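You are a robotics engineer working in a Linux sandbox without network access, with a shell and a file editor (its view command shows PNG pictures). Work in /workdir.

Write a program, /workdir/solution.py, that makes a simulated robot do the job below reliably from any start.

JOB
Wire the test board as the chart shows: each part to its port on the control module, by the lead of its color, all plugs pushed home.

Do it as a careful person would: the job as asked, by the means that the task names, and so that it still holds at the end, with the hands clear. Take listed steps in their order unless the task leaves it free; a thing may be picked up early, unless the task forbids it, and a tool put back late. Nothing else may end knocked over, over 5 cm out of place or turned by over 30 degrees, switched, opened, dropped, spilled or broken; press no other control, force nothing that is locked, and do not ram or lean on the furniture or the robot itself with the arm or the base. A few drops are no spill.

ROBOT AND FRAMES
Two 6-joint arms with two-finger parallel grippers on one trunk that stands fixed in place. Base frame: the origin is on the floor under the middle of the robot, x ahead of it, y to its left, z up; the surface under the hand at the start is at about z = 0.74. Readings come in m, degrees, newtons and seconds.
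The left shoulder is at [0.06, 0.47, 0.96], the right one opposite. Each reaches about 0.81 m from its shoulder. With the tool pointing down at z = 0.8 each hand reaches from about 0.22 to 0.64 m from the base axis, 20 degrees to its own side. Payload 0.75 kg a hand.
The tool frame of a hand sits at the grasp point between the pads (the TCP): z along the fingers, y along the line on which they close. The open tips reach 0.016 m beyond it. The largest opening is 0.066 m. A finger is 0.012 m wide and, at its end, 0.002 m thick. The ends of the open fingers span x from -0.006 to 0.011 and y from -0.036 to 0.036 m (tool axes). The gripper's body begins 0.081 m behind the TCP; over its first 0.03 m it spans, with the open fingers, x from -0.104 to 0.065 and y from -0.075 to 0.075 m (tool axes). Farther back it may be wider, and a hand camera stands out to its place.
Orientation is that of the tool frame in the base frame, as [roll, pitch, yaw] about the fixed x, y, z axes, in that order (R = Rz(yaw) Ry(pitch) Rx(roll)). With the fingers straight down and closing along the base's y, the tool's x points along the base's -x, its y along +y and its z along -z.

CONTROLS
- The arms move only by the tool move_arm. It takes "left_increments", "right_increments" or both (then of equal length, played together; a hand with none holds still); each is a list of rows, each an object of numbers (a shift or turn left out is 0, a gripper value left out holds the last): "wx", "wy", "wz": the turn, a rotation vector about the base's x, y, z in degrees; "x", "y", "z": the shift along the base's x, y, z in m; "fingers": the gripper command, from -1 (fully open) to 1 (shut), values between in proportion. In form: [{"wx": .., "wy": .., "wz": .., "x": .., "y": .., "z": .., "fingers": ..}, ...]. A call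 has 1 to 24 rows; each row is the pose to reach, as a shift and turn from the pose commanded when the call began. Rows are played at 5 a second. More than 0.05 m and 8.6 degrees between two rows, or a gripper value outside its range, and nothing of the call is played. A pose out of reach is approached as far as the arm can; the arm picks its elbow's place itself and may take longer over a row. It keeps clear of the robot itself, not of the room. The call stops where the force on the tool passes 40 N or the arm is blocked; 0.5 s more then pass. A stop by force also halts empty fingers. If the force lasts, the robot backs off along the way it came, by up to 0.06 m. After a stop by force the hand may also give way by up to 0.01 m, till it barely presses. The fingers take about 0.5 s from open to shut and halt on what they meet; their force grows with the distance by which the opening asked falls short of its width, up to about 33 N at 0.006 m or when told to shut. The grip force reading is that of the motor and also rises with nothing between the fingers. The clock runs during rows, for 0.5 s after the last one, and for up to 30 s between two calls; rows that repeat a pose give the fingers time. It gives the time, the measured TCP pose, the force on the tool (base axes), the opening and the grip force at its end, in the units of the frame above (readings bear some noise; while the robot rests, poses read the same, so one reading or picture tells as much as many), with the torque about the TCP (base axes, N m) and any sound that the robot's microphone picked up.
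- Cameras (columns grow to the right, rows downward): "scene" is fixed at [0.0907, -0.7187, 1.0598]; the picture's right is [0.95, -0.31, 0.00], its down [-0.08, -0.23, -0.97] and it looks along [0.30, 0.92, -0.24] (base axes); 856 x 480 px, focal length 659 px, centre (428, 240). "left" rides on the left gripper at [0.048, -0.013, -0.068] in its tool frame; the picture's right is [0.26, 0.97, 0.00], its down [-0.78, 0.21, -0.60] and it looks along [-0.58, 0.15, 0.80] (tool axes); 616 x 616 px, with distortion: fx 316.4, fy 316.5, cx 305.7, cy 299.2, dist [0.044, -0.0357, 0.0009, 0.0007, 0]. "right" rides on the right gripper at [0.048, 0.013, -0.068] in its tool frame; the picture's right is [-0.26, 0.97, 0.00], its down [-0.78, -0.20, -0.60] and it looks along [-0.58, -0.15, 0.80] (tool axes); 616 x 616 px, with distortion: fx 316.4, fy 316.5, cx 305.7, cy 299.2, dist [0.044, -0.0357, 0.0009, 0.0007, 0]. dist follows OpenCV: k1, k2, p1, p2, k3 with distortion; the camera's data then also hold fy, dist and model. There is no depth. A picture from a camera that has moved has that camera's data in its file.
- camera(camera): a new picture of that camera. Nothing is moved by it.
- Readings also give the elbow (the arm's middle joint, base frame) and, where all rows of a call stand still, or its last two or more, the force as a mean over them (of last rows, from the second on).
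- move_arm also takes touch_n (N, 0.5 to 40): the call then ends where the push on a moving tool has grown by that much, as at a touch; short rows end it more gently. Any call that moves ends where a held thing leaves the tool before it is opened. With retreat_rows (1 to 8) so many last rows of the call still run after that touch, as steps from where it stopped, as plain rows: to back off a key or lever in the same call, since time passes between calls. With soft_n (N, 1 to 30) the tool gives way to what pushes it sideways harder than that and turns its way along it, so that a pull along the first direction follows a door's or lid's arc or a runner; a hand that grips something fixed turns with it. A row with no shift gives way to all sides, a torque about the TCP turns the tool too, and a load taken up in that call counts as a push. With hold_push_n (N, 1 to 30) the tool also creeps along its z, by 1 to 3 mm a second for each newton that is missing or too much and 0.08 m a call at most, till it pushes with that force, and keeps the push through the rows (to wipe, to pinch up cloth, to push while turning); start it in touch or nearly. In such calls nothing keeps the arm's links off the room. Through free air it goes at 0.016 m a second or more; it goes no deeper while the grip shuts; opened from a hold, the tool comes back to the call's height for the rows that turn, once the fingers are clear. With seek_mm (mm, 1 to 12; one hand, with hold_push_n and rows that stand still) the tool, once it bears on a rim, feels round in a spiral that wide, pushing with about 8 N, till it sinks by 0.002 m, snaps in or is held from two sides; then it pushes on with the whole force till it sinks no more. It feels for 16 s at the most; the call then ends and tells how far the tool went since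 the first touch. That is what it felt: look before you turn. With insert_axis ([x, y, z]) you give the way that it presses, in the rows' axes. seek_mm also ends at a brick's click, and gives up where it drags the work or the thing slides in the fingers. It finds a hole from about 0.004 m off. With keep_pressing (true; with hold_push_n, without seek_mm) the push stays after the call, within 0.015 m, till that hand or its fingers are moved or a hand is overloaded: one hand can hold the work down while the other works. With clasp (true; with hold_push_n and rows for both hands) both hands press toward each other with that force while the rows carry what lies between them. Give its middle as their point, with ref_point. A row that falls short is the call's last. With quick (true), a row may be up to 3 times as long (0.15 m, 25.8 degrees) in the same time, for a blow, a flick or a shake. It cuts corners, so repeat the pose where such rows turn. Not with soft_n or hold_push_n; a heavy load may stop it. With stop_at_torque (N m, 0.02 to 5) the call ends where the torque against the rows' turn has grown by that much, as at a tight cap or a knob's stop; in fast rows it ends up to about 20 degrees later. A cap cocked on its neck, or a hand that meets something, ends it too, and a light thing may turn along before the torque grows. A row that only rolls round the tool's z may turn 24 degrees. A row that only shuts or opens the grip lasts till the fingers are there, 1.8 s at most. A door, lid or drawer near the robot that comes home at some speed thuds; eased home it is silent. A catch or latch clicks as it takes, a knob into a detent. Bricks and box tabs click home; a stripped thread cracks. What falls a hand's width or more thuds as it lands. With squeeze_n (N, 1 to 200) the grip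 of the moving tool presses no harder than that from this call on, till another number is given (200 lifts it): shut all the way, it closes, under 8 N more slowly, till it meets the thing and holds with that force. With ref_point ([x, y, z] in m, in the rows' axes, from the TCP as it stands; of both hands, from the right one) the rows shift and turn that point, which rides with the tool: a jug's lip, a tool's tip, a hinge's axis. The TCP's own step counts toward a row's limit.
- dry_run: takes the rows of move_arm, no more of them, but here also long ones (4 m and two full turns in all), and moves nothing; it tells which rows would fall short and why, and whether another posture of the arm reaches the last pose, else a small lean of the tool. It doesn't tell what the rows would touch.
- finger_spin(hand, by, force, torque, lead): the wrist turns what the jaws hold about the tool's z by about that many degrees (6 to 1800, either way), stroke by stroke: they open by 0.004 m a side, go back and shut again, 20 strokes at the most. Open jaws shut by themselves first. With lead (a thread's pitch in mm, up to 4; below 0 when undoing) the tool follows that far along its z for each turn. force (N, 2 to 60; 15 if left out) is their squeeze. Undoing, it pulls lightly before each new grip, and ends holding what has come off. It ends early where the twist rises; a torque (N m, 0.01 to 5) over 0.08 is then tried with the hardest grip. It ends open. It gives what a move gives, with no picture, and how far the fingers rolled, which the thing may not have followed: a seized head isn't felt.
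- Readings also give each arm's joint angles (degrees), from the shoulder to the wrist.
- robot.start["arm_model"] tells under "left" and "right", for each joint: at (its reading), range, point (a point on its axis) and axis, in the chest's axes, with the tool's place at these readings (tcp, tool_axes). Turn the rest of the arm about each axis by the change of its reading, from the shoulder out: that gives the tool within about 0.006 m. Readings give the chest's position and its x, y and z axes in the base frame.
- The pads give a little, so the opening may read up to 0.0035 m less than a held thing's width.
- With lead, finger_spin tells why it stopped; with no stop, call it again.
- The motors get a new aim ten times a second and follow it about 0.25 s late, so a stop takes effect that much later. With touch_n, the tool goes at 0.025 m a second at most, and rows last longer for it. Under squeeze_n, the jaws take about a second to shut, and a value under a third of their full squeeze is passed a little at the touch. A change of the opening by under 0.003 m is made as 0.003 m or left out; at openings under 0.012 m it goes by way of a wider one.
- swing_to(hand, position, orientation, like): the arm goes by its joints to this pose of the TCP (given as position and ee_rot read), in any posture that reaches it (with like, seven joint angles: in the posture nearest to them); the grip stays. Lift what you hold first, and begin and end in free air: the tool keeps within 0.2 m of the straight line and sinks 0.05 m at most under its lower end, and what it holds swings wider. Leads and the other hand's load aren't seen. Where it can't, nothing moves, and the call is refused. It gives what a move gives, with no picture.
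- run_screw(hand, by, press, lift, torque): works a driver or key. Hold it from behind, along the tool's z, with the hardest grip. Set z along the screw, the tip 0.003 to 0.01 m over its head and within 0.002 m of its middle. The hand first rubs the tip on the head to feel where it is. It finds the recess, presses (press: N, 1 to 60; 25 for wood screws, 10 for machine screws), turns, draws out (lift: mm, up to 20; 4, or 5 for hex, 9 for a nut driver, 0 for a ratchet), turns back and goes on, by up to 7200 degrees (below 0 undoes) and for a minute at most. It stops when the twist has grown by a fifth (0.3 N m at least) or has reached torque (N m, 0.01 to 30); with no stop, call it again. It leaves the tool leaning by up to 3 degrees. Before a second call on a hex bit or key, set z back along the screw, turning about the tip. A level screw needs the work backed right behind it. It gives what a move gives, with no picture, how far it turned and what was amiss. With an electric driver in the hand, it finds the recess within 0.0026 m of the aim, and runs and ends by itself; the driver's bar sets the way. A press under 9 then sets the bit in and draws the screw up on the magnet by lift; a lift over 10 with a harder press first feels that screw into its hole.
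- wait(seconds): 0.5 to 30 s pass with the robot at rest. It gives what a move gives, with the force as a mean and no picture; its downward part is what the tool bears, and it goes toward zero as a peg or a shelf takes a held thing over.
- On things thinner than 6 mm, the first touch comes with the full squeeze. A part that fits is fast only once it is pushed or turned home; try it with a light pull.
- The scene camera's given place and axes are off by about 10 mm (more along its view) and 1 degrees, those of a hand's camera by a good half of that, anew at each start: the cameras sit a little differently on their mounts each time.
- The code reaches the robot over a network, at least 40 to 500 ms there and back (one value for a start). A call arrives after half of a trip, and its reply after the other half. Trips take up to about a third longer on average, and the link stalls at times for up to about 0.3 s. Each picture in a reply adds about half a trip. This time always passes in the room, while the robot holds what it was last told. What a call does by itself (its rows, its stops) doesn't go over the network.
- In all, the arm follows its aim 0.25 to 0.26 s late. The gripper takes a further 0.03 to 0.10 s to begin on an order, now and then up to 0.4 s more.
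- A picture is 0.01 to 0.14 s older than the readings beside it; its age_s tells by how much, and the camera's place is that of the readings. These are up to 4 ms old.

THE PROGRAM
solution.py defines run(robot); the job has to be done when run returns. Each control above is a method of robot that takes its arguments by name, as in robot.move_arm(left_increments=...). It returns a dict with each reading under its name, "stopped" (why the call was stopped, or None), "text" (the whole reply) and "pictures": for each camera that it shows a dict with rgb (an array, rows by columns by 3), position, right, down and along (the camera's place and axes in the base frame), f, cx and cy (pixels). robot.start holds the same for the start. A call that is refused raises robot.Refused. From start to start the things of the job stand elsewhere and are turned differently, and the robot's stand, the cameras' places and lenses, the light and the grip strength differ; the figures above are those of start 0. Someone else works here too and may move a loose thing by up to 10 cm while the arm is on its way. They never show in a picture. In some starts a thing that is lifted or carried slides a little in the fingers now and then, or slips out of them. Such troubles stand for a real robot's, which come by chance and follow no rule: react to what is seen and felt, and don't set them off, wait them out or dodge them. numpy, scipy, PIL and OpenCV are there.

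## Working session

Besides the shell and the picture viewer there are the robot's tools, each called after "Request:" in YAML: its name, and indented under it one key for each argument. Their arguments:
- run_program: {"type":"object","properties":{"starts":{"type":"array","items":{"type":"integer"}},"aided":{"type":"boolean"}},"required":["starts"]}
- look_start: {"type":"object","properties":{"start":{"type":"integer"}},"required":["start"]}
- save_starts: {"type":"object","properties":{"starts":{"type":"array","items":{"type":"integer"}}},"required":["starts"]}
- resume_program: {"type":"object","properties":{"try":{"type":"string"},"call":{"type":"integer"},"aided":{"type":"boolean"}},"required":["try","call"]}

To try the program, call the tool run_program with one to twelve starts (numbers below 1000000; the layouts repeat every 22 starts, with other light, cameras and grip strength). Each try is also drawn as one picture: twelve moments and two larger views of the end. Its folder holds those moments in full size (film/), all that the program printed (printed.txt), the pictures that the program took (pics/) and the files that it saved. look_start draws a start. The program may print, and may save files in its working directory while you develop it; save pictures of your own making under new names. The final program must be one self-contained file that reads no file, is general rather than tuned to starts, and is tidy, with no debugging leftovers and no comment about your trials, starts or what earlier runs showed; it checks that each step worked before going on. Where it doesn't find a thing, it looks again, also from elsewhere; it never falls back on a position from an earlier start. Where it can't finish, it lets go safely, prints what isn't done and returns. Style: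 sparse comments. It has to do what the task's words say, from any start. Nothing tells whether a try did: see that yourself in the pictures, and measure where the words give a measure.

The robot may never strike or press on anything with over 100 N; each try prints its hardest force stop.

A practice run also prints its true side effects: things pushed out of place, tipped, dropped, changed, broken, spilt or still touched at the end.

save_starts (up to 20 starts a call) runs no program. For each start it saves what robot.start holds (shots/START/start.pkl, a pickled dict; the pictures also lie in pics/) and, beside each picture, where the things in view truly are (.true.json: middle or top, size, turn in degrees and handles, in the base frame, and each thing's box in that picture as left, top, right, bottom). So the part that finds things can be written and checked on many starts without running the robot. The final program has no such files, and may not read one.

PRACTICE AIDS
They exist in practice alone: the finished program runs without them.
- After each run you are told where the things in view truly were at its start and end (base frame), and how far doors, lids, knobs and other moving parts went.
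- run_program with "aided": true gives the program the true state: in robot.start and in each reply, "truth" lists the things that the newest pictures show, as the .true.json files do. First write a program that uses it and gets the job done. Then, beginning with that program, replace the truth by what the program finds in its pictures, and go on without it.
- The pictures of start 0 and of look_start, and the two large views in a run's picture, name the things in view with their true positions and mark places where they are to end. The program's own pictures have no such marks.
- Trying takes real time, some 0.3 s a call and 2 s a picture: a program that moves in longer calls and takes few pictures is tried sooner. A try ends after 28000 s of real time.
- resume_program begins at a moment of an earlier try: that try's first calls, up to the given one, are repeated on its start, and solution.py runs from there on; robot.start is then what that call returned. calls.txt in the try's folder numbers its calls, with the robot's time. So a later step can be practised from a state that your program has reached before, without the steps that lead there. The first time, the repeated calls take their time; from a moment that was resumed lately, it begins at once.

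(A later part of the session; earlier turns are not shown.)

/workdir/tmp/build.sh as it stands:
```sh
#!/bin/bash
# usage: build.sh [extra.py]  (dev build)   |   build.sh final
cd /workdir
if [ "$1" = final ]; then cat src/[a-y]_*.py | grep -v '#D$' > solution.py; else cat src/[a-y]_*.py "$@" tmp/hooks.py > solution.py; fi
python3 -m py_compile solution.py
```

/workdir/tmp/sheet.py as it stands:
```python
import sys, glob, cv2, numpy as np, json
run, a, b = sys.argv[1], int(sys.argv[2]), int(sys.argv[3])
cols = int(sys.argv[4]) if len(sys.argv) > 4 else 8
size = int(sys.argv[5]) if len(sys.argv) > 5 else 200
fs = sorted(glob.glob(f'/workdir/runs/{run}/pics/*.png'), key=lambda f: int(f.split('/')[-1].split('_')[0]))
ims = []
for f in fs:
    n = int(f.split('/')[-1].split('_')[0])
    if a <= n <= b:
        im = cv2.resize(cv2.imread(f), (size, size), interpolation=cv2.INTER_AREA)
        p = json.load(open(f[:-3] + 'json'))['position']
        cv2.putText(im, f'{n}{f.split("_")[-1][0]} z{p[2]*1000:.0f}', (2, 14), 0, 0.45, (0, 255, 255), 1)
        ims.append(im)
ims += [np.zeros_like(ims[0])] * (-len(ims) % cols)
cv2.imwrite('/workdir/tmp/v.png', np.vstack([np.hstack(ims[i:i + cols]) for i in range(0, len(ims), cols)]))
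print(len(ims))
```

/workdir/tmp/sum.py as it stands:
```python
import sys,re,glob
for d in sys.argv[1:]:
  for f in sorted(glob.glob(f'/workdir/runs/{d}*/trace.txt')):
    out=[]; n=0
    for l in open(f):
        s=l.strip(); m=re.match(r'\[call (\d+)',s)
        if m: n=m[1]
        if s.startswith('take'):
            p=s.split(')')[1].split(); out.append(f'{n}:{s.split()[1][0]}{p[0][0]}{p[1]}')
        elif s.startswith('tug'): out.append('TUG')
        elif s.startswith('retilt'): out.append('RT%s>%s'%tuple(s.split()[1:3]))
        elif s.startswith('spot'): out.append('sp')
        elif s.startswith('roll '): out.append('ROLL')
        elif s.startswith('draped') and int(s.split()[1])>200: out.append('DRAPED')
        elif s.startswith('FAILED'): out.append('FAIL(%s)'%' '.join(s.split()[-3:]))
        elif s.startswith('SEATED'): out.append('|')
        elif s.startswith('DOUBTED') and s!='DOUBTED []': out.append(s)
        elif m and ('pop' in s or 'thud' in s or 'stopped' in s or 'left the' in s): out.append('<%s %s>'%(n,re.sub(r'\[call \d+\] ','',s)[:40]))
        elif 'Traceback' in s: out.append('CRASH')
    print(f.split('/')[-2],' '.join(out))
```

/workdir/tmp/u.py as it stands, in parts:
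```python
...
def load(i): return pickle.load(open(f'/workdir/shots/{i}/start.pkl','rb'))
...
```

```bash
cd /workdir; python3 tmp/sum.py 034; grep -h "wiring" runs/034_*/trace.txt | cut -c1-22 | sort | uniq -c; grep "check" runs/034_start140/trace.txt | grep -v checkpoint | cut -c1-120; python3 - <<'EOF'
import cv2, numpy as np, glob
fs=sorted(glob.glob('runs/034_start140/pics/*.png'))[-3:]
cv2.imwrite('tmp/v.png',np.hstack([cv2.imread(f)[60:460,110:510] for f in fs]))
EOF
```

```text
034_start134 48:gr15 <57 stopped in row 6 (right hand): the held > FAIL(plug slipped out) 61:gr20 sp RT20>20 | 99:gl20 sp RT5>20 | 134:bl20 | 159:bl35 | 185:wr20 | 211:wl30 | 235:rl20 | 260:rl20 | 286:yr-5 sp RT-6>20 | 320:yN{} TUG 331:yl-5 sp 346:yr30 |
034_start135 42:gr20 | 69:gl20 | 94:bl20 | 121:br20 sp 136:bl20 | 162:wr20 | 188:wr40 sp RT35>40 | 226:rl20 | 252:rl40 | 279:yN{} TUG 290:yr-5 | 318:yN{} TUG 329:yl20 sp 344:yr20 |
034_start136 48:gr20 | 74:gl20 | 99:bl20 | 125:bl35 sp RT36>20 | 162:wr20 | 187:wl30 | 212:rl10 | 237:rl20 | 264:yN{} TUG 277:yl20 sp 295:yl20 sp 313:yr15 | 340:yl20 sp 355:yr20 sp RT21>40 |
034_start137 56:gr25 | 82:gl20 | 109:bl20 | 138:bl20 TUG 151:bl20 | 178:wr20 | 204:wl20 | 229:rl20 | 254:rl20 | 281:yN{} TUG 293:yl40 | 321:yN{} TUG 332:yl20 |
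034_start138 48:gr15 | 74:gl20 | 99:bl20 | 143:br15 sp 158:bl20 | 186:wr20 | 212:wl20 sp RT10>40 | 245:rl20 | 270:rl35 | 297:yr35 | 323:yl10 sp 339:yr40 |
034_start139 48:gr10 sp RT10>40 66:gr40 | 102:gl20 | 128:bl20 | 154:bl20 | 197:wr20 | 225:wl20 | 250:rl20 | 275:rl15 | 300:yl40 <322 heard: snap | stopped in row 9 (left han> | 328:yl35 DRAPED DRAPED DRAPED |
034_start140 48:gr20 | 74:gl25 | 114:bl20 | 148:br-10 sp 163:bl15 | 194:wr20 | 220:wl20 sp RT15>40 sp RT40>40 FAIL(the right thing) 249:wl-10 sp RT-11>40 | 284:rl20 | 310:rl40 | 339:yr30 | 366:yl20 sp 381:yr40 <402 heard: snap | stopped in row 9 (right ha> |
034_start141 46:gr-10 sp RT-9>35 | 83:gl20 | 109:bl20 | 135:bl15 TUG 147:bl20 | 172:wr-15 sp RT-15>20 190:wr20 | 218:wl20 | 243:rl20 | 269:rl20 | 294:yl40 | 320:yl20 |
034_start142 48:gr20 | 74:gl20 | 99:bl20 | 124:br20 TUG 136:bl40 | 162:wr20 | 188:wr40 | 214:rl-15 TUG 227:rl20 | 253:rl40 | 290:yr20 | 317:yl15 sp 332:yr20 |
034_start143 50:gr-15 sp RT-15>20 67:gr20 | 93:gl20 | 118:bl20 | 144:bl20 TUG 157:bl20 | 183:wr20 | 209:wl20 TUG 222:wl20 | 247:rl20 | 272:rl20 | 298:yN{} TUG 308:yr0 sp RT-4>40 | 343:yN{} TUG 354:yl30 |
034_start146 44:gr0 sp RT-1>40 | 79:gl20 | 104:bl20 | 145:bl20 | 173:wr-5 sp RT-6>25 | 208:wl20 | 233:rl20 | 258:rl20 | 285:yl40 <305 stopped in row 9 (left hand): the arm wa> <306 heard: snap | stopped in row 8 (left han> | 312:yl35 |
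034_start147 42:gr20 | 88:gl20 | 113:bl20 | 139:br20 sp 154:bl20 | 181:wr10 | 211:wl20 sp RT20>40 | 246:rl20 | 272:rl40 | 300:yr35 | 326:yl20 sp 342:yr40 <363 heard: snap | stopped in row 8 (right ha> |
      8 wiring right 0 {'green
      4 wiring right 1 {'green
  check heater (0.98, 100, array([-0.3,  1.7,  0.7,  0.8, -0.3, -0.2]))
  check inlet valve (0.91, 93, array([ 0.7,  1.8,  1.3, -0.7,  0.2, -0.2]))
  check port 1 (0.95, 97, array([-0.6,  1.8,  0.3, -0. ,  0.2, -0.1]))
  check port 2 (1.0, 102, array([-0.4, -0.6,  1. , -0.3,  0. , -0. ]))
  check port 3 (1.0, 101, array([-0.1, -0.1, -0.8, -0. ,  0.3,  0.1]))
  check port 4 (1.0, 101, array([-1. ,  1.7, -2.3, -0.4,  0.3,  0.5]))
  check port 5 (0.94, 95, array([ 0.1,  1.4,  3.1,  0.1, -0.2,  0.1]))
  check door switch (0.99, 101, array([ 0.4,  1. ,  1.9,  0.8,  0.3, -0.2]))
  check wash motor (0.99, 101, array([-0.3,  0.4, -0.9,  0.5,  0.4, -0.2]))
  check sensor (0.86, 88, array([-0.1,  0.7, -0.6,  0.1,  0.2,  0. ]))
```

View /workdir/tmp/v.png

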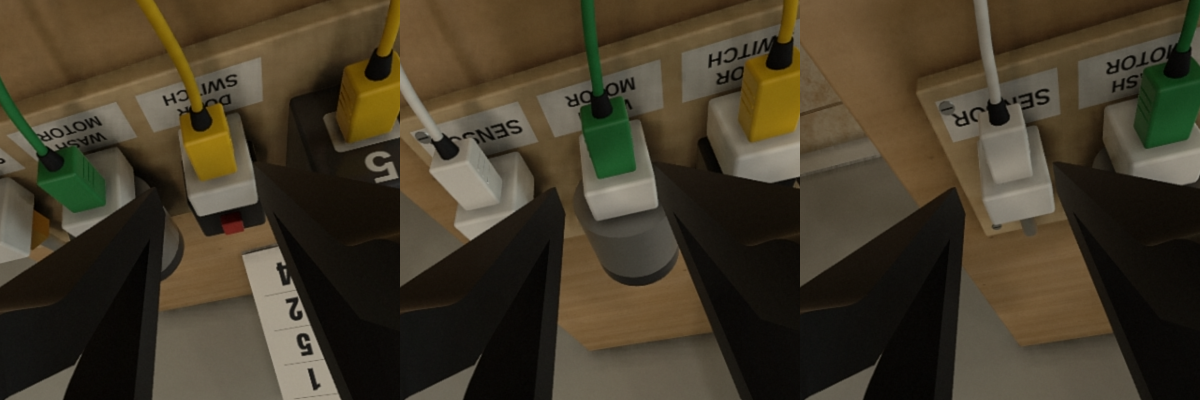

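```bash
cd /workdir && python3 - <<'EOF'
import pickle
for s,cs in ((139,[322]),(140,[402]),(146,[305,306]),(147,[363]),(134,[57])):
    L=pickle.load(open(f'runs/034_start{s}/log.pkl','rb'))
    for c in cs:
        n,kw,e=L[c-1]
        side='left' if 'left_increments' in kw else 'right'
        print(s,c,len(kw[side+'_increments']),'rows |',e['stopped'],'| F',e[side+'_ft_force'],'q',e[side+'_joint angles'],'p',e[side+'_position'])
EOF
grep -B7 -A3 "call 305\]" runs/034_start146/trace.txt | cut -c1-200
```

```text
139 322 10 rows | stopped in row 9 (left hand): the arm was blocked; the commanded pose is now the measured one | F [-2.7, 5.2, -0.7] q [52.2, 58.5, 0.0, 57.4, -47.7, 48.0, 75.7] p [0.5356, 0.0368, 0.7875]
140 402 9 rows | stopped in row 9 (right hand): the arm was blocked; the commanded pose is now the measured one | F [-0.1, 0.8, 2.2] q [53.7, 58.0, 0.0, 57.6, -46.1, 44.5, 84.5] p [0.5222, -0.0113, 0.7899]
146 305 9 rows | stopped in row 9 (left hand): the arm was blocked; the commanded pose is now the measured one | F [-3.2, 4.9, 2.0] q [53.3, 58.4, 0.0, 57.6, -50.9, 47.1, 77.6] p [0.5323, 0.0263, 0.7921]
146 306 9 rows | stopped in row 8 (left hand): the arm was blocked; the commanded pose is now the measured one | F [-3.6, 5.9, 0.3] q [53.1, 58.5, 0.0, 57.1, -49.7, 47.3, 76.2] p [0.5331, 0.0265, 0.7923]
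147 363 9 rows | stopped in row 8 (right hand): the arm was blocked; the commanded pose is now the measured one | F [-0.7, -0.2, 3.0] q [53.8, 59.0, 0.0, 54.7, -44.3, 46.6, 74.5] p [0.5235, -0.0079, 0.7931]
134 57 21 rows | stopped in row 6 (right hand): the held thing left the tool; the commanded pose is now the measured one | F [-5.2, -6.1, 0.1] q [46.8, 43.6, 0.0, 69.4, -12.1, 72.5, 119.7] p [0.4373, -0.1269, 0.8236]
      [call 299 pic 78 left]
  in hand 0.77 [(57, 80), (21, 21)] [-0.1 -0.2 -0.1  0.6  0.  -0.1]
  board (191, 0.89, (0, 0)) plug [  0.    0.2  -3.3 -19.3   1.9  -0.5]
   press 5 [2.3 1.  0.8] [-0.2 -0.  -3.4] [-10.1, 5.5, 2.4] 68.3
   press 6 [ 4.  -0.1  1. ] [ 0.  -0.6 -4. ] [-10.1, 8.0, 2.1] 68.4
   press 11 [ 7.  -1.6  0.9] [ 0.3 -0.5 -4.2] [-12.7, 6.6, -0.5] 69.2
   press 16 [ 9.6 -2.3  1. ] [ 0.1 -0.7 -4.3] [-20.0, 6.5, 0.9] 69.5
      [call 305] stopped in row 9 (left hand): the arm was blocked; the commanded pose is now the measured one
   press 22 [10.9 -0.9  0.5] [-0.4 -1.1 -3.6] [-3.2, 4.9, 2.0] 69.5
      [call 306] heard: snap | stopped in row 8 (left hand): the arm was blocked; the commanded pose is now the measured one
   press 26 [11.6 -0.9  0.5] [-0.3 -0.5 -3.6] [-3.6, 5.9, 0.3] 69.7
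```

```bash
cd /workdir && tmp/build.sh final && python3 tmp/unused.py | grep -v '\[\]'; diff old/final_033.py solution.py; cp solution.py old/final_035.py; cp -r src old/src_035
```

```text
unused top ['run']
unused attrs set()
1994c1994,1995
<         except Failed:
---
>         except Failed as why:
>             print(f"Another go is needed at {self.colour} to {self.name}: {why}.")
```

Request:
run_program:
  starts: [148,149,150,151,152,153,154,155,156,157,158,159]
  aided: false

```text
start 148: the program ran to its end; ended at 809 s after 412 calls; force stops 0; side effects: none; picture: runs/035_start148/film.png
truly, at the start (base frame, m): yellow lead middle [0.23, 0.217, 0.743]; yellow plug middle [0.243, 0.423, 0.748], turned -4.0 degrees; yellow plug middle [0.218, 0.011, 0.748], turned 177.0 degrees; red lead middle [0.308, 0.239, 0.743]; red plug middle [0.32, 0.444, 0.748], turned -6.0 degrees; red plug middle [0.301, 0.034, 0.748], turned 177.0 degrees; white lead middle [0.286, 0.116, 0.744]; white plug middle [0.339, 0.315, 0.748], turned -21.0 degrees; white plug middle [0.253, -0.087, 0.748], turned 169.0 degrees; blue lead middle [0.35, 0.08, 0.743]; blue plug middle [0.378, 0.284, 0.748], turned -8.0 degrees; blue plug middle [0.323, -0.124, 0.748], turned 172.0 degrees; green lead middle [0.406, 0.182, 0.743]; green plug middle [0.387, 0.387, 0.748], turned 5.0 degrees; green plug middle [0.424, -0.023, 0.748], turned -175.0 degrees; scaled impeller middle [0.495, 0.55, 0.752], turned -70.0 degrees
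truly, at the end (base frame, m): yellow lead middle [0.382, 0.051, 0.761]; yellow plug middle [0.491, 0.09, 0.78], turned -90.0 degrees; yellow plug middle [0.491, 0.025, 0.78], turned -90.0 degrees; red lead middle [0.394, 0.284, 0.766]; red plug middle [0.49, 0.395, 0.78], turned -89.0 degrees; red plug middle [0.491, 0.17, 0.78], turned -90.0 degrees; white lead middle [0.398, 0.01, 0.76]; white plug middle [0.491, 0.13, 0.78], turned -90.0 degrees; white plug middle [0.491, -0.105, 0.78], turned -90.0 degrees; blue lead middle [0.382, 0.278, 0.76]; blue plug middle [0.491, 0.315, 0.78], turned -91.0 degrees; blue plug middle [0.491, 0.25, 0.78], turned -89.0 degrees; green lead middle [0.402, 0.084, 0.759]; green plug middle [0.491, 0.21, 0.78], turned -90.0 degrees; green plug middle [0.491, -0.04, 0.78], turned -91.0 degrees; thumb nut middle [0.51, 0.641, 0.864], turned -90.0 degrees
Another go is needed at green to port 2: the fingers did not get down.
All ten plugs are home.

start 149: the program ran to its end; ended at 803 s after 443 calls; force stops 0; side effects: none; picture: runs/035_start149/film.png
truly, at the start (base frame, m): yellow lead middle [0.274, 0.097, 0.743]; yellow plug middle [0.275, 0.303, 0.748], turned 0.0 degrees; yellow plug middle [0.272, -0.109, 0.748], turned 180.0 degrees; red lead middle [0.347, 0.146, 0.743]; red plug middle [0.373, 0.35, 0.748], turned -7.0 degrees; red plug middle [0.322, -0.059, 0.748], turned 173.0 degrees; white lead middle [0.411, 0.18, 0.743]; white plug middle [0.412, 0.386, 0.748], turned 0.0 degrees; white plug middle [0.409, -0.026, 0.748], turned 180.0 degrees; blue lead middle [0.45, 0.04, 0.743]; blue plug middle [0.439, 0.246, 0.748], turned 3.0 degrees; blue plug middle [0.461, -0.166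, 0.748], turned -177.0 degrees; green lead middle [0.471, 0.173, 0.743]; green plug middle [0.458, 0.378, 0.748], turned 4.0 degrees; green plug middle [0.484, -0.033, 0.748], turned -176.0 degrees
truly, at the end (base frame, m): yellow lead middle [0.432, 0.0, 0.76]; yellow plug middle [0.541, 0.041, 0.78], turned -91.0 degrees; yellow plug middle [0.54, -0.025, 0.78], turned -89.0 degrees; red lead middle [0.445, 0.236, 0.762]; red plug middle [0.541, 0.345, 0.78], turned -90.0 degrees; red plug middle [0.541, 0.12, 0.78], turned -90.0 degrees; white lead middle [0.448, -0.039, 0.76]; white plug middle [0.54, 0.081, 0.78], turned -92.0 degrees; white plug middle [0.541, -0.155, 0.78], turned -90.0 degrees; blue lead middle [0.446, 0.201, 0.76]; blue plug middle [0.541, 0.265, 0.78], turned -90.0 degrees; blue plug middle [0.541, 0.2, 0.78], turned -90.0 degrees; green lead middle [0.454, 0.045, 0.761]; green plug middle [0.541, 0.16, 0.78], turned -90.0 degrees; green plug middle [0.541, -0.09, 0.78], turned -91.0 degrees; thumb nut middle [0.56, 0.591, 0.864], turned -90.0 degrees
Another go is needed at green to port 2: the fingers did not get down.
All ten plugs are home.

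start 150: the program ran to its end; ended at 2895 s after 1400 calls; force stops 13, the hardest at 66 N; side effects: none; picture: runs/035_start150/film.png
truly, at the start (base frame, m): yellow lead middle [0.405, 0.149, 0.743]; yellow plug middle [0.405, 0.356, 0.748], turned -2.0 degrees; yellow plug middle [0.397, -0.057, 0.748], turned 173.0 degrees; red lead middle [0.349, 0.112, 0.743]; red plug middle [0.348, 0.318, 0.748], turned 0.0 degrees; red plug middle [0.349, -0.094, 0.748], turned -180.0 degrees; white lead middle [0.386, 0.008, 0.743]; white plug middle [0.389, 0.214, 0.748], turned 0.0 degrees; white plug middle [0.381, -0.198, 0.748], turned 179.0 degrees; blue lead middle [0.426, 0.09, 0.743]; blue plug middle [0.421, 0.296, 0.748], turned 3.0 degrees; blue plug middle [0.433, -0.116, 0.748], turned -175.0 degrees; green lead middle [0.464, 0.019, 0.743]; green plug middle [0.457, 0.225, 0.748], turned 2.0 degrees; green plug middle [0.47, -0.187, 0.748], turned -178.0 degrees
truly, at the end (base frame, m): yellow lead middle [0.457, -0.099, 0.776]; yellow plug middle [0.538, -0.011, 0.78], turned -87.0 degrees; yellow plug middle [0.54, -0.076, 0.781], turned -87.0 degrees; red lead middle [0.444, 0.187, 0.764]; red plug middle [0.541, 0.295, 0.78], turned -89.0 degrees; red plug middle [0.541, 0.071, 0.78], turned -92.0 degrees; white lead middle [0.449, -0.1, 0.762]; white plug middle [0.54, 0.03, 0.78], turned -89.0 degrees; white plug middle [0.541, -0.205, 0.78], turned -90.0 degrees; blue lead middle [0.432, 0.179, 0.759]; blue plug middle [0.541, 0.215, 0.78], turned -91.0 degrees; blue plug middle [0.541, 0.15, 0.78], turned -89.0 degrees; green lead middle [0.459, -0.027, 0.754]; green plug middle [0.54, 0.109, 0.78], turned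 -87.0 degrees; green plug middle [0.54, -0.14, 0.779], turned -90.0 degrees; thumb nut middle [0.56, 0.541, 0.864], turned -90.0 degrees
Another go is needed at blue to port 1: the fingers did not close on the right thing.
Another go is needed at yellow to port 5: the plug did not go home.
Another go is needed at yellow to port 5: the plug was not where it had been seen.
Another go is needed at yellow to port 5: the plug was not where it had been seen.
Another go is needed at yellow to port 5: the plug was not where it had been seen.
Another go is needed at yellow to port 5: the plug was not where it had been seen.
Another go is needed at yellow to port 5: the plug was not where it had been seen.
Another go is needed at yellow to port 5: the plug was not where it had been seen.
Another go is needed at yellow to port 5: the plug was not where it had been seen.
Another go is needed at yellow to port 5: the cable can't be reached.
Another go is needed at yellow to port 5: the plug was not where it had been seen.
Another go is needed at yellow to port 5: the plug was not where it had been seen.
Another go is needed at yellow to port 5: the cable can't be reached.
Another go is needed at yellow to port 5: the plug was not where it had been seen.
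Another go is needed at yellow to port 5: the cable can't be reached.
Another go is needed at yellow to port 5: the cable can't be reached.
Another go is needed at yellow to port 5: the plug was not where it had been seen.
Another go is needed at yellow to port 5: the cable can't be reached.
Another go is needed at yellow to port 5: the plug was not where it had been seen.
Another go is needed at yellow to port 5: the cable can't be reached.
Another go is needed at yellow to port 5: the plug was not where it had been seen.
Another go is needed at yellow to port 5: the plug was not where it had been seen.
Another go is needed at yellow to port 5: the cable can't be reached.
Another go is needed at yellow to port 5: the cable can't be reached.
Another go is needed at yellow to port 5: the plug was not where it had been seen.
Another go is needed at yellow to port 5: the cable was not where it had been seen.
Another go is needed at yellow to port 5: the plug was not where it had been seen.
Another go is needed at yellow to port 5: the plug was not where it had been seen.
Not done: yellow to port 5

start 151: the program ran to its end; ended at 844 s after 426 calls; force stops 0; side effects: none; picture: runs/035_start151/film.png
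truly, at the start (base frame, m): yellow lead middle [0.317, 0.012, 0.743]; yellow plug middle [0.289, 0.216, 0.748], turned 8.0 degrees; yellow plug middle [0.345, -0.192, 0.748], turned -172.0 degrees; red lead middle [0.372, -0.034, 0.743]; red plug middle [0.339, 0.169, 0.748], turned 9.0 degrees; red plug middle [0.404, -0.238, 0.748], turned -171.0 degrees; white lead middle [0.378, 0.108, 0.744]; white plug middle [0.387, 0.314, 0.748], turned -3.0 degrees; white plug middle [0.362, -0.098, 0.748], turned 173.0 degrees; blue lead middle [0.429, 0.125, 0.743]; blue plug middle [0.423, 0.331, 0.748], turned 2.0 degrees; blue plug middle [0.435, -0.081, 0.748], turned -178.0 degrees; green lead middle [0.482, 0.03, 0.743]; green plug middle [0.487, 0.236, 0.748], turned -2.0 degrees; green plug middle [0.476, -0.176, 0.748], turned 178.0 degrees
truly, at the end (base frame, m): yellow lead middle [0.437, -0.032, 0.761]; yellow plug middle [0.541, -0.011, 0.78], turned -88.0 degrees; yellow plug middle [0.541, -0.075, 0.78], turned -90.0 degrees; red lead middle [0.446, 0.184, 0.759]; red plug middle [0.541, 0.295, 0.78], turned -90.0 degrees; red plug middle [0.541, 0.07, 0.78], turned -90.0 degrees; white lead middle [0.448, -0.092, 0.759]; white plug middle [0.541, 0.03, 0.78], turned -91.0 degrees; white plug middle [0.541, -0.205, 0.78], turned -91.0 degrees; blue lead middle [0.473, 0.144, 0.764]; blue plug middle [0.541, 0.215, 0.78], turned -90.0 degrees; blue plug middle [0.541, 0.15, 0.78], turned -90.0 degrees; green lead middle [0.452, -0.02, 0.758]; green plug middle [0.541, 0.11, 0.78], turned -89.0 degrees; green plug middle [0.541, -0.14, 0.78], turned -92.0 degrees
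All ten plugs are home.

start 152: the program ran to its end; ended at 869 s after 481 calls; force stops 1, the hardest at 40 N; side effects: none; picture: runs/035_start152/film.png
truly, at the start (base frame, m): yellow lead middle [0.301, 0.044, 0.743]; yellow plug middle [0.303, 0.25, 0.748], turned -1.0 degrees; yellow plug middle [0.298, -0.162, 0.748], turned 179.0 degrees; red lead middle [0.324, 0.101, 0.743]; red plug middle [0.317, 0.307, 0.748], turned 2.0 degrees; red plug middle [0.32, -0.104, 0.748], turned 176.0 degrees; white lead middle [0.353, -0.025, 0.743]; white plug middle [0.361, 0.181, 0.748], turned -4.0 degrees; white plug middle [0.335, -0.23, 0.748], turned 171.0 degrees; blue lead middle [0.411, -0.016, 0.743]; blue plug middle [0.41, 0.19, 0.748], turned 0.0 degrees; blue plug middle [0.412, -0.222, 0.748], turned -180.0 degrees; green lead middle [0.48, 0.156, 0.743]; green plug middle [0.475, 0.362, 0.748], turned 1.0 degrees; green plug middle [0.485, -0.05, 0.748], turned -179.0 degrees; thumb nut middle [0.56, 0.541, 0.864], turned -90.0 degrees
truly, at the end (base frame, m): yellow lead middle [0.432, -0.054, 0.761]; yellow plug middle [0.541, -0.011, 0.78], turned -87.0 degrees; yellow plug middle [0.541, -0.075, 0.78], turned -88.0 degrees; red lead middle [0.444, 0.186, 0.765]; red plug middle [0.541, 0.295, 0.78], turned -90.0 degrees; red plug middle [0.541, 0.07, 0.78], turned -90.0 degrees; white lead middle [0.448, -0.092, 0.76]; white plug middle [0.541, 0.03, 0.78], turned -91.0 degrees; white plug middle [0.541, -0.205, 0.78], turned -91.0 degrees; blue lead middle [0.433, 0.188, 0.76]; blue plug middle [0.541, 0.216, 0.78], turned -93.0 degrees; blue plug middle [0.541, 0.15, 0.78], turned -89.0 degrees; green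 lead middle [0.453, -0.018, 0.759]; green plug middle [0.541, 0.11, 0.78], turned -90.0 degrees; green plug middle [0.541, -0.14, 0.78], turned -90.0 degrees; thumb nut middle [0.56, 0.541, 0.864], turned -90.0 degrees
Another go is needed at blue to port 1: the plug did not go home.
Another go is needed at white to port 4: the fingers did not close on the right thing.
All ten plugs are home.

start 153: the program ran to its end; ended at 835 s after 383 calls; force stops 0; side effects: none; picture: runs/035_start153/film.png
truly, at the start (base frame, m): yellow lead middle [0.279, 0.239, 0.743]; yellow plug middle [0.312, 0.439, 0.748], turned -2.0 degrees; yellow plug middle [0.263, 0.039, 0.748], turned -170.0 degrees; red lead middle [0.271, 0.081, 0.744]; red plug middle [0.246, 0.285, 0.748], turned 13.0 degrees; red plug middle [0.278, -0.125, 0.748], turned -179.0 degrees; white lead middle [0.308, 0.181, 0.744]; white plug middle [0.262, 0.38, 0.748], turned 20.0 degrees; white plug middle [0.336, -0.023, 0.748], turned -172.0 degrees; blue lead middle [0.384, 0.286, 0.744]; blue plug middle [0.399, 0.492, 0.748], turned -4.0 degrees; blue plug middle [0.368, 0.081, 0.748], turned 174.0 degrees; green lead middle [0.379, 0.135, 0.743]; green plug middle [0.333, 0.336, 0.748], turned 13.0 degrees; green plug middle [0.425, -0.066, 0.748], turned -167.0 degrees; thumb nut middle [0.51, 0.641, 0.864], turned -90.0 degrees
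truly, at the end (base frame, m): yellow lead middle [0.382, 0.051, 0.761]; yellow plug middle [0.491, 0.09, 0.78], turned -90.0 degrees; yellow plug middle [0.491, 0.025, 0.78], turned -90.0 degrees; red lead middle [0.394, 0.285, 0.764]; red plug middle [0.491, 0.395, 0.78], turned -89.0 degrees; red plug middle [0.491, 0.17, 0.78], turned -91.0 degrees; white lead middle [0.397, 0.013, 0.76]; white plug middle [0.491, 0.13, 0.78], turned -90.0 degrees; white plug middle [0.491, -0.105, 0.78], turned -90.0 degrees; blue lead middle [0.392, 0.258, 0.758]; blue plug middle [0.491, 0.315, 0.78], turned -90.0 degrees; blue plug middle [0.491, 0.25, 0.78], turned -90.0 degrees; green lead middle [0.408, 0.098, 0.762]; green plug middle [0.491, 0.21, 0.78], turned -90.0 degrees; green plug middle [0.491, -0.04, 0.78], turned -92.0 degrees; thumb nut middle [0.51, 0.641, 0.864], turned -90.0 degrees
All ten plugs are home.

start 154: the program ran to its end; ended at 805 s after 411 calls; force stops 0; side effects: none; picture: runs/035_start154/film.png
truly, at the start (base frame, m): yellow lead middle [0.215, 0.031, 0.743]; yellow plug middle [0.212, 0.237, 0.748], turned 1.0 degrees; yellow plug middle [0.217, -0.175, 0.748], turned -179.0 degrees; red lead middle [0.318, 0.19, 0.743]; red plug middle [0.332, 0.396, 0.748], turned -3.0 degrees; red plug middle [0.308, -0.015, 0.748], turned 176.0 degrees; white lead middle [0.384, 0.036, 0.743]; white plug middle [0.42, 0.238, 0.748], turned -19.0 degrees; white plug middle [0.388, -0.168, 0.748], turned -176.0 degrees; blue lead middle [0.349, 0.033, 0.743]; blue plug middle [0.373, 0.237, 0.748], turned 0.0 degrees; blue plug middle [0.33, -0.172, 0.748], turned 179.0 degrees; green lead middle [0.407, 0.114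, 0.743]; green plug middle [0.386, 0.319, 0.748], turned 6.0 degrees; green plug middle [0.428, -0.091, 0.748], turned -174.0 degrees; thumb nut middle [0.51, 0.591, 0.864], turned -90.0 degrees
truly, at the end (base frame, m): yellow lead middle [0.382, 0.0, 0.76]; yellow plug middle [0.491, 0.04, 0.78], turned -90.0 degrees; yellow plug middle [0.491, -0.025, 0.78], turned -89.0 degrees; red lead middle [0.396, 0.235, 0.76]; red plug middle [0.491, 0.345, 0.78], turned -89.0 degrees; red plug middle [0.491, 0.12, 0.78], turned -90.0 degrees; white lead middle [0.399, -0.041, 0.76]; white plug middle [0.491, 0.08, 0.78], turned -89.0 degrees; white plug middle [0.491, -0.155, 0.78], turned -91.0 degrees; blue lead middle [0.382, 0.236, 0.76]; blue plug middle [0.491, 0.265, 0.78], turned -90.0 degrees; blue plug middle [0.491, 0.2, 0.78], turned -90.0 degrees; green lead middle [0.409, 0.026, 0.76]; green plug middle [0.491, 0.16, 0.78], turned -90.0 degrees; green plug middle [0.491, -0.09, 0.78], turned -90.0 degrees; thumb nut middle [0.51, 0.591, 0.864], turned -90.0 degrees
Another go is needed at green to port 2: the fingers did not get down.
All ten plugs are home.

start 155: the program ran to its end; ended at 835 s after 407 calls; force stops 0; side effects: none; picture: runs/035_start155/film.png
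truly, at the start (base frame, m): yellow lead middle [0.324, 0.208, 0.743]; yellow plug middle [0.344, 0.413, 0.748], turned -4.0 degrees; yellow plug middle [0.29, 0.005, 0.748], turned 168.0 degrees; red lead middle [0.309, 0.049, 0.745]; red plug middle [0.291, 0.254, 0.748], turned 12.0 degrees; red plug middle [0.302, -0.157, 0.748], turned 176.0 degrees; white lead middle [0.433, 0.205, 0.743]; white plug middle [0.485, 0.403, 0.748], turned -14.0 degrees; white plug middle [0.412, 0.004, 0.748], turned -176.0 degrees; blue lead middle [0.379, 0.054, 0.743]; blue plug middle [0.406, 0.258, 0.748], turned -6.0 degrees; blue plug middle [0.359, -0.151, 0.748], turned 173.0 degrees; green lead middle [0.429, 0.139, 0.745]; green plug middle [0.413, 0.345, 0.748], turned 1.0 degrees; green plug middle [0.454, -0.065, 0.748], turned -174.0 degrees
truly, at the end (base frame, m): yellow lead middle [0.432, 0.0, 0.76]; yellow plug middle [0.541, 0.04, 0.78], turned -89.0 degrees; yellow plug middle [0.541, -0.025, 0.78], turned -88.0 degrees; red lead middle [0.444, 0.236, 0.765]; red plug middle [0.541, 0.345, 0.78], turned -89.0 degrees; red plug middle [0.541, 0.12, 0.78], turned -90.0 degrees; white lead middle [0.448, -0.038, 0.759]; white plug middle [0.541, 0.08, 0.78], turned -90.0 degrees; white plug middle [0.541, -0.155, 0.78], turned -90.0 degrees; blue lead middle [0.434, 0.222, 0.759]; blue plug middle [0.541, 0.265, 0.78], turned -90.0 degrees; blue plug middle [0.541, 0.2, 0.78], turned -88.0 degrees; green lead middle [0.452, 0.033, 0.759]; green plug middle [0.541, 0.16, 0.78], turned -89.0 degrees; green plug middle [0.541, -0.09, 0.78], turned -91.0 degrees; thumb nut middle [0.56, 0.591, 0.864], turned -90.0 degrees
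Another go is needed at white to sensor: the fingers did not close on the right thing.
Another go is needed at white to sensor: the fingers did not close on the right thing.
All ten plugs are home.

start 156: the program ran to its end; ended at 823 s after 397 calls; force stops 2, the hardest at 40 N; side effects: none; picture: runs/035_start156/film.png
truly, at the start (base frame, m): yellow lead middle [0.248, 0.015, 0.743]; yellow plug middle [0.232, 0.22, 0.748], turned 5.0 degrees; yellow plug middle [0.267, -0.19, 0.748], turned -172.0 degrees; red lead middle [0.296, 0.124, 0.743]; red plug middle [0.346, 0.324, 0.748], turned -10.0 degrees; red plug middle [0.272, -0.079, 0.748], turned -176.0 degrees; white lead middle [0.321, 0.119, 0.745]; white plug middle [0.28, 0.321, 0.748], turned 10.0 degrees; white plug middle [0.338, -0.085, 0.748], turned 177.0 degrees; blue lead middle [0.362, -0.017, 0.743]; blue plug middle [0.396, 0.186, 0.748], turned -10.0 degrees; blue plug middle [0.324, -0.219, 0.748], turned 168.0 degrees; green lead middle [0.427, 0.076, 0.743]; green plug middle [0.412, 0.282, 0.748], turned 4.0 degrees; green plug middle [0.441, -0.129, 0.748], turned -176.0 degrees
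truly, at the end (base frame, m): yellow lead middle [0.382, -0.046, 0.76]; yellow plug middle [0.491, -0.01, 0.78], turned -90.0 degrees; yellow plug middle [0.491, -0.075, 0.78], turned -90.0 degrees; red lead middle [0.394, 0.185, 0.766]; red plug middle [0.491, 0.295, 0.78], turned -89.0 degrees; red plug middle [0.491, 0.07, 0.78], turned -90.0 degrees; white lead middle [0.398, -0.089, 0.76]; white plug middle [0.491, 0.03, 0.78], turned -90.0 degrees; white plug middle [0.491, -0.205, 0.78], turned -92.0 degrees; blue lead middle [0.382, 0.185, 0.76]; blue plug middle [0.491, 0.215, 0.78], turned -91.0 degrees; blue plug middle [0.491, 0.15, 0.78], turned -90.0 degrees; green lead middle [0.402, -0.014, 0.759]; green plug middle [0.491, 0.11, 0.78], turned -90.0 degrees; green plug middle [0.491, -0.14, 0.78], turned -90.0 degrees; thumb nut middle [0.51, 0.541, 0.864], turned -90.0 degrees
Another go is needed at blue to port 1: the fingers did not get down.
Another go is needed at yellow to port 5: the plug did not go home.
All ten plugs are home.

start 157: the program ran to its end; ended at 831 s after 395 calls; force stops 0; side effects: none; picture: runs/035_start157/film.png
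truly, at the start (base frame, m): yellow lead middle [0.243, -0.018, 0.743]; yellow plug middle [0.246, 0.188, 0.748], turned -1.0 degrees; yellow plug middle [0.24, -0.224, 0.748], turned 179.0 degrees; red lead middle [0.287, 0.132, 0.743]; red plug middle [0.269, 0.337, 0.748], turned 5.0 degrees; red plug middle [0.304, -0.073, 0.748], turned -175.0 degrees; white lead middle [0.322, -0.032, 0.743]; white plug middle [0.306, 0.173, 0.748], turned 5.0 degrees; white plug middle [0.338, -0.237, 0.748], turned -175.0 degrees; blue lead middle [0.356, 0.042, 0.743]; blue plug middle [0.343, 0.247, 0.748], turned 3.0 degrees; blue plug middle [0.37, -0.164, 0.748], turned -176.0 degrees; green lead middle [0.375, -0.021, 0.743]; green plug middle [0.358, 0.184, 0.748], turned 4.0 degrees; green plug middle [0.392, -0.226, 0.748], turned -175.0 degrees; scaled impeller middle [0.495, 0.4, 0.752], turned -70.0 degrees
truly, at the end (base frame, m): yellow lead middle [0.382, -0.099, 0.76]; yellow plug middle [0.491, -0.06, 0.78], turned -90.0 degrees; yellow plug middle [0.491, -0.125, 0.78], turned -90.0 degrees; red lead middle [0.394, 0.135, 0.765]; red plug middle [0.491, 0.245, 0.78], turned -90.0 degrees; red plug middle [0.491, 0.02, 0.78], turned -90.0 degrees; white lead middle [0.398, -0.14, 0.76]; white plug middle [0.491, -0.02, 0.78], turned -90.0 degrees; white plug middle [0.491, -0.255, 0.78], turned -91.0 degrees; blue lead middle [0.382, 0.135, 0.759]; blue plug middle [0.491, 0.165, 0.78], turned -90.0 degrees; blue plug middle [0.491, 0.1, 0.78], turned -89.0 degrees; green lead middle [0.402, -0.068, 0.759]; green plug middle [0.491, 0.06, 0.78], turned -90.0 degrees; green plug middle [0.491, -0.19, 0.78], turned -91.0 degrees; pump housing middle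 [0.496, 0.545, 0.851], turned -90.0 degrees
All ten plugs are home.

start 158: the program ran to its end; ended at 662 s after 377 calls; force stops 0; side effects: none; picture: runs/035_start158/film.png
truly, at the start (base frame, m): yellow lead middle [0.237, 0.12, 0.743]; yellow plug middle [0.227, 0.325, 0.748], turned 4.0 degrees; yellow plug middle [0.235, -0.087, 0.748], turned 177.0 degrees; red lead middle [0.26, 0.019, 0.743]; red plug middle [0.267, 0.225, 0.748], turned -1.0 degrees; red plug middle [0.251, -0.186, 0.748], turned 178.0 degrees; white lead middle [0.301, 0.097, 0.743]; white plug middle [0.266, 0.3, 0.748], turned 13.0 degrees; white plug middle [0.334, -0.106, 0.748], turned -170.0 degrees; blue lead middle [0.346, -0.006, 0.743]; blue plug middle [0.346, 0.2, 0.748], turned 0.0 degrees; blue plug middle [0.346, -0.212, 0.748], turned -180.0 degrees; green lead middle [0.423, -0.022, 0.743]; green plug middle [0.411, 0.183, 0.748], turned 3.0 degrees; green plug middle [0.434, -0.228, 0.748], turned -177.0 degrees
truly, at the end (base frame, m): yellow lead middle [0.382, -0.05, 0.761]; yellow plug middle [0.491, -0.01, 0.78], turned -89.0 degrees; yellow plug middle [0.491, -0.075, 0.78], turned -90.0 degrees; red lead middle [0.394, 0.185, 0.765]; red plug middle [0.491, 0.295, 0.78], turned -89.0 degrees; red plug middle [0.491, 0.07, 0.78], turned -90.0 degrees; white lead middle [0.398, -0.09, 0.76]; white plug middle [0.491, 0.03, 0.78], turned -90.0 degrees; white plug middle [0.491, -0.205, 0.78], turned -90.0 degrees; blue lead middle [0.382, 0.186, 0.76]; blue plug middle [0.491, 0.215, 0.78], turned -90.0 degrees; blue plug middle [0.491, 0.15, 0.78], turned -89.0 degrees; green lead middle [0.402, -0.018, 0.759];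 green plug middle [0.491, 0.11, 0.78], turned -89.0 degrees; green plug middle [0.491, -0.14, 0.78], turned -90.0 degrees; thumb nut middle [0.51, 0.541, 0.864], turned -90.0 degrees
All ten plugs are home.

start 159: the program ran to its end; ended at 861 s after 380 calls; force stops 0; side effects: none; picture: runs/035_start159/film.png
truly, at the start (base frame, m): yellow lead middle [0.217, 0.1, 0.743]; yellow plug middle [0.223, 0.306, 0.748], turned -2.0 degrees; yellow plug middle [0.212, -0.106, 0.748], turned 178.0 degrees; red lead middle [0.368, 0.285, 0.743]; red plug middle [0.396, 0.489, 0.748], turned -7.0 degrees; red plug middle [0.349, 0.08, 0.748], turned 174.0 degrees; white lead middle [0.295, 0.137, 0.743]; white plug middle [0.313, 0.342, 0.748], turned -5.0 degrees; white plug middle [0.277, -0.068, 0.748], turned 175.0 degrees; blue lead middle [0.403, 0.089, 0.743]; blue plug middle [0.384, 0.293, 0.748], turned 2.0 degrees; blue plug middle [0.424, -0.116, 0.748], turned -174.0 degrees; green lead middle [0.391, 0.086, 0.744]; green plug middle [0.428, 0.285, 0.748], turned 0.0 degrees; green plug middle [0.349, -0.113, 0.748], turned 176.0 degrees; thumb nut middle [0.51, 0.641, 0.864], turned -90.0 degrees
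truly, at the end (base frame, m): yellow lead middle [0.382, 0.05, 0.761]; yellow plug middle [0.491, 0.09, 0.781], turned -90.0 degrees; yellow plug middle [0.491, 0.025, 0.78], turned -89.0 degrees; red lead middle [0.398, 0.273, 0.759]; red plug middle [0.491, 0.395, 0.78], turned -89.0 degrees; red plug middle [0.491, 0.17, 0.78], turned -90.0 degrees; white lead middle [0.398, 0.01, 0.759]; white plug middle [0.491, 0.13, 0.78], turned -90.0 degrees; white plug middle [0.491, -0.105, 0.78], turned -91.0 degrees; blue lead middle [0.4, 0.251, 0.764]; blue plug middle [0.491, 0.315, 0.78], turned -90.0 degrees; blue plug middle [0.491, 0.25, 0.78], turned -89.0 degrees; green lead middle [0.403, 0.085, 0.758]; green plug middle [0.491, 0.21, 0.78], turned -90.0 degrees; green plug middle [0.491, -0.04, 0.78], turned -91.0 degrees; thumb nut middle [0.51, 0.641, 0.864], turned -90.0 degrees
All ten plugs are home.
```

```bash
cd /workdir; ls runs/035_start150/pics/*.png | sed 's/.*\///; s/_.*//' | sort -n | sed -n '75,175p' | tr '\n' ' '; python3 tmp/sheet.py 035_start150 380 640
```

```text
320 325 327 329 331 345 347 349 353 359 363 365 367 369 384 386 388 392 400 403 405 409 414 419 421 423 425 436 442 445 448 450 452 455 457 460 464 466 468 471 473 481 483 485 487 489 493 495 497 499 501 503 506 508 516 518 521 523 526 528 531 533 545 547 549 553 556 558 562 564 567 570 572 576 579 582 585 587 607 610 621 623 626 629 631 637 639 641 643 645 647 650 652 654 656 659 662 664 668 671 674 80
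```

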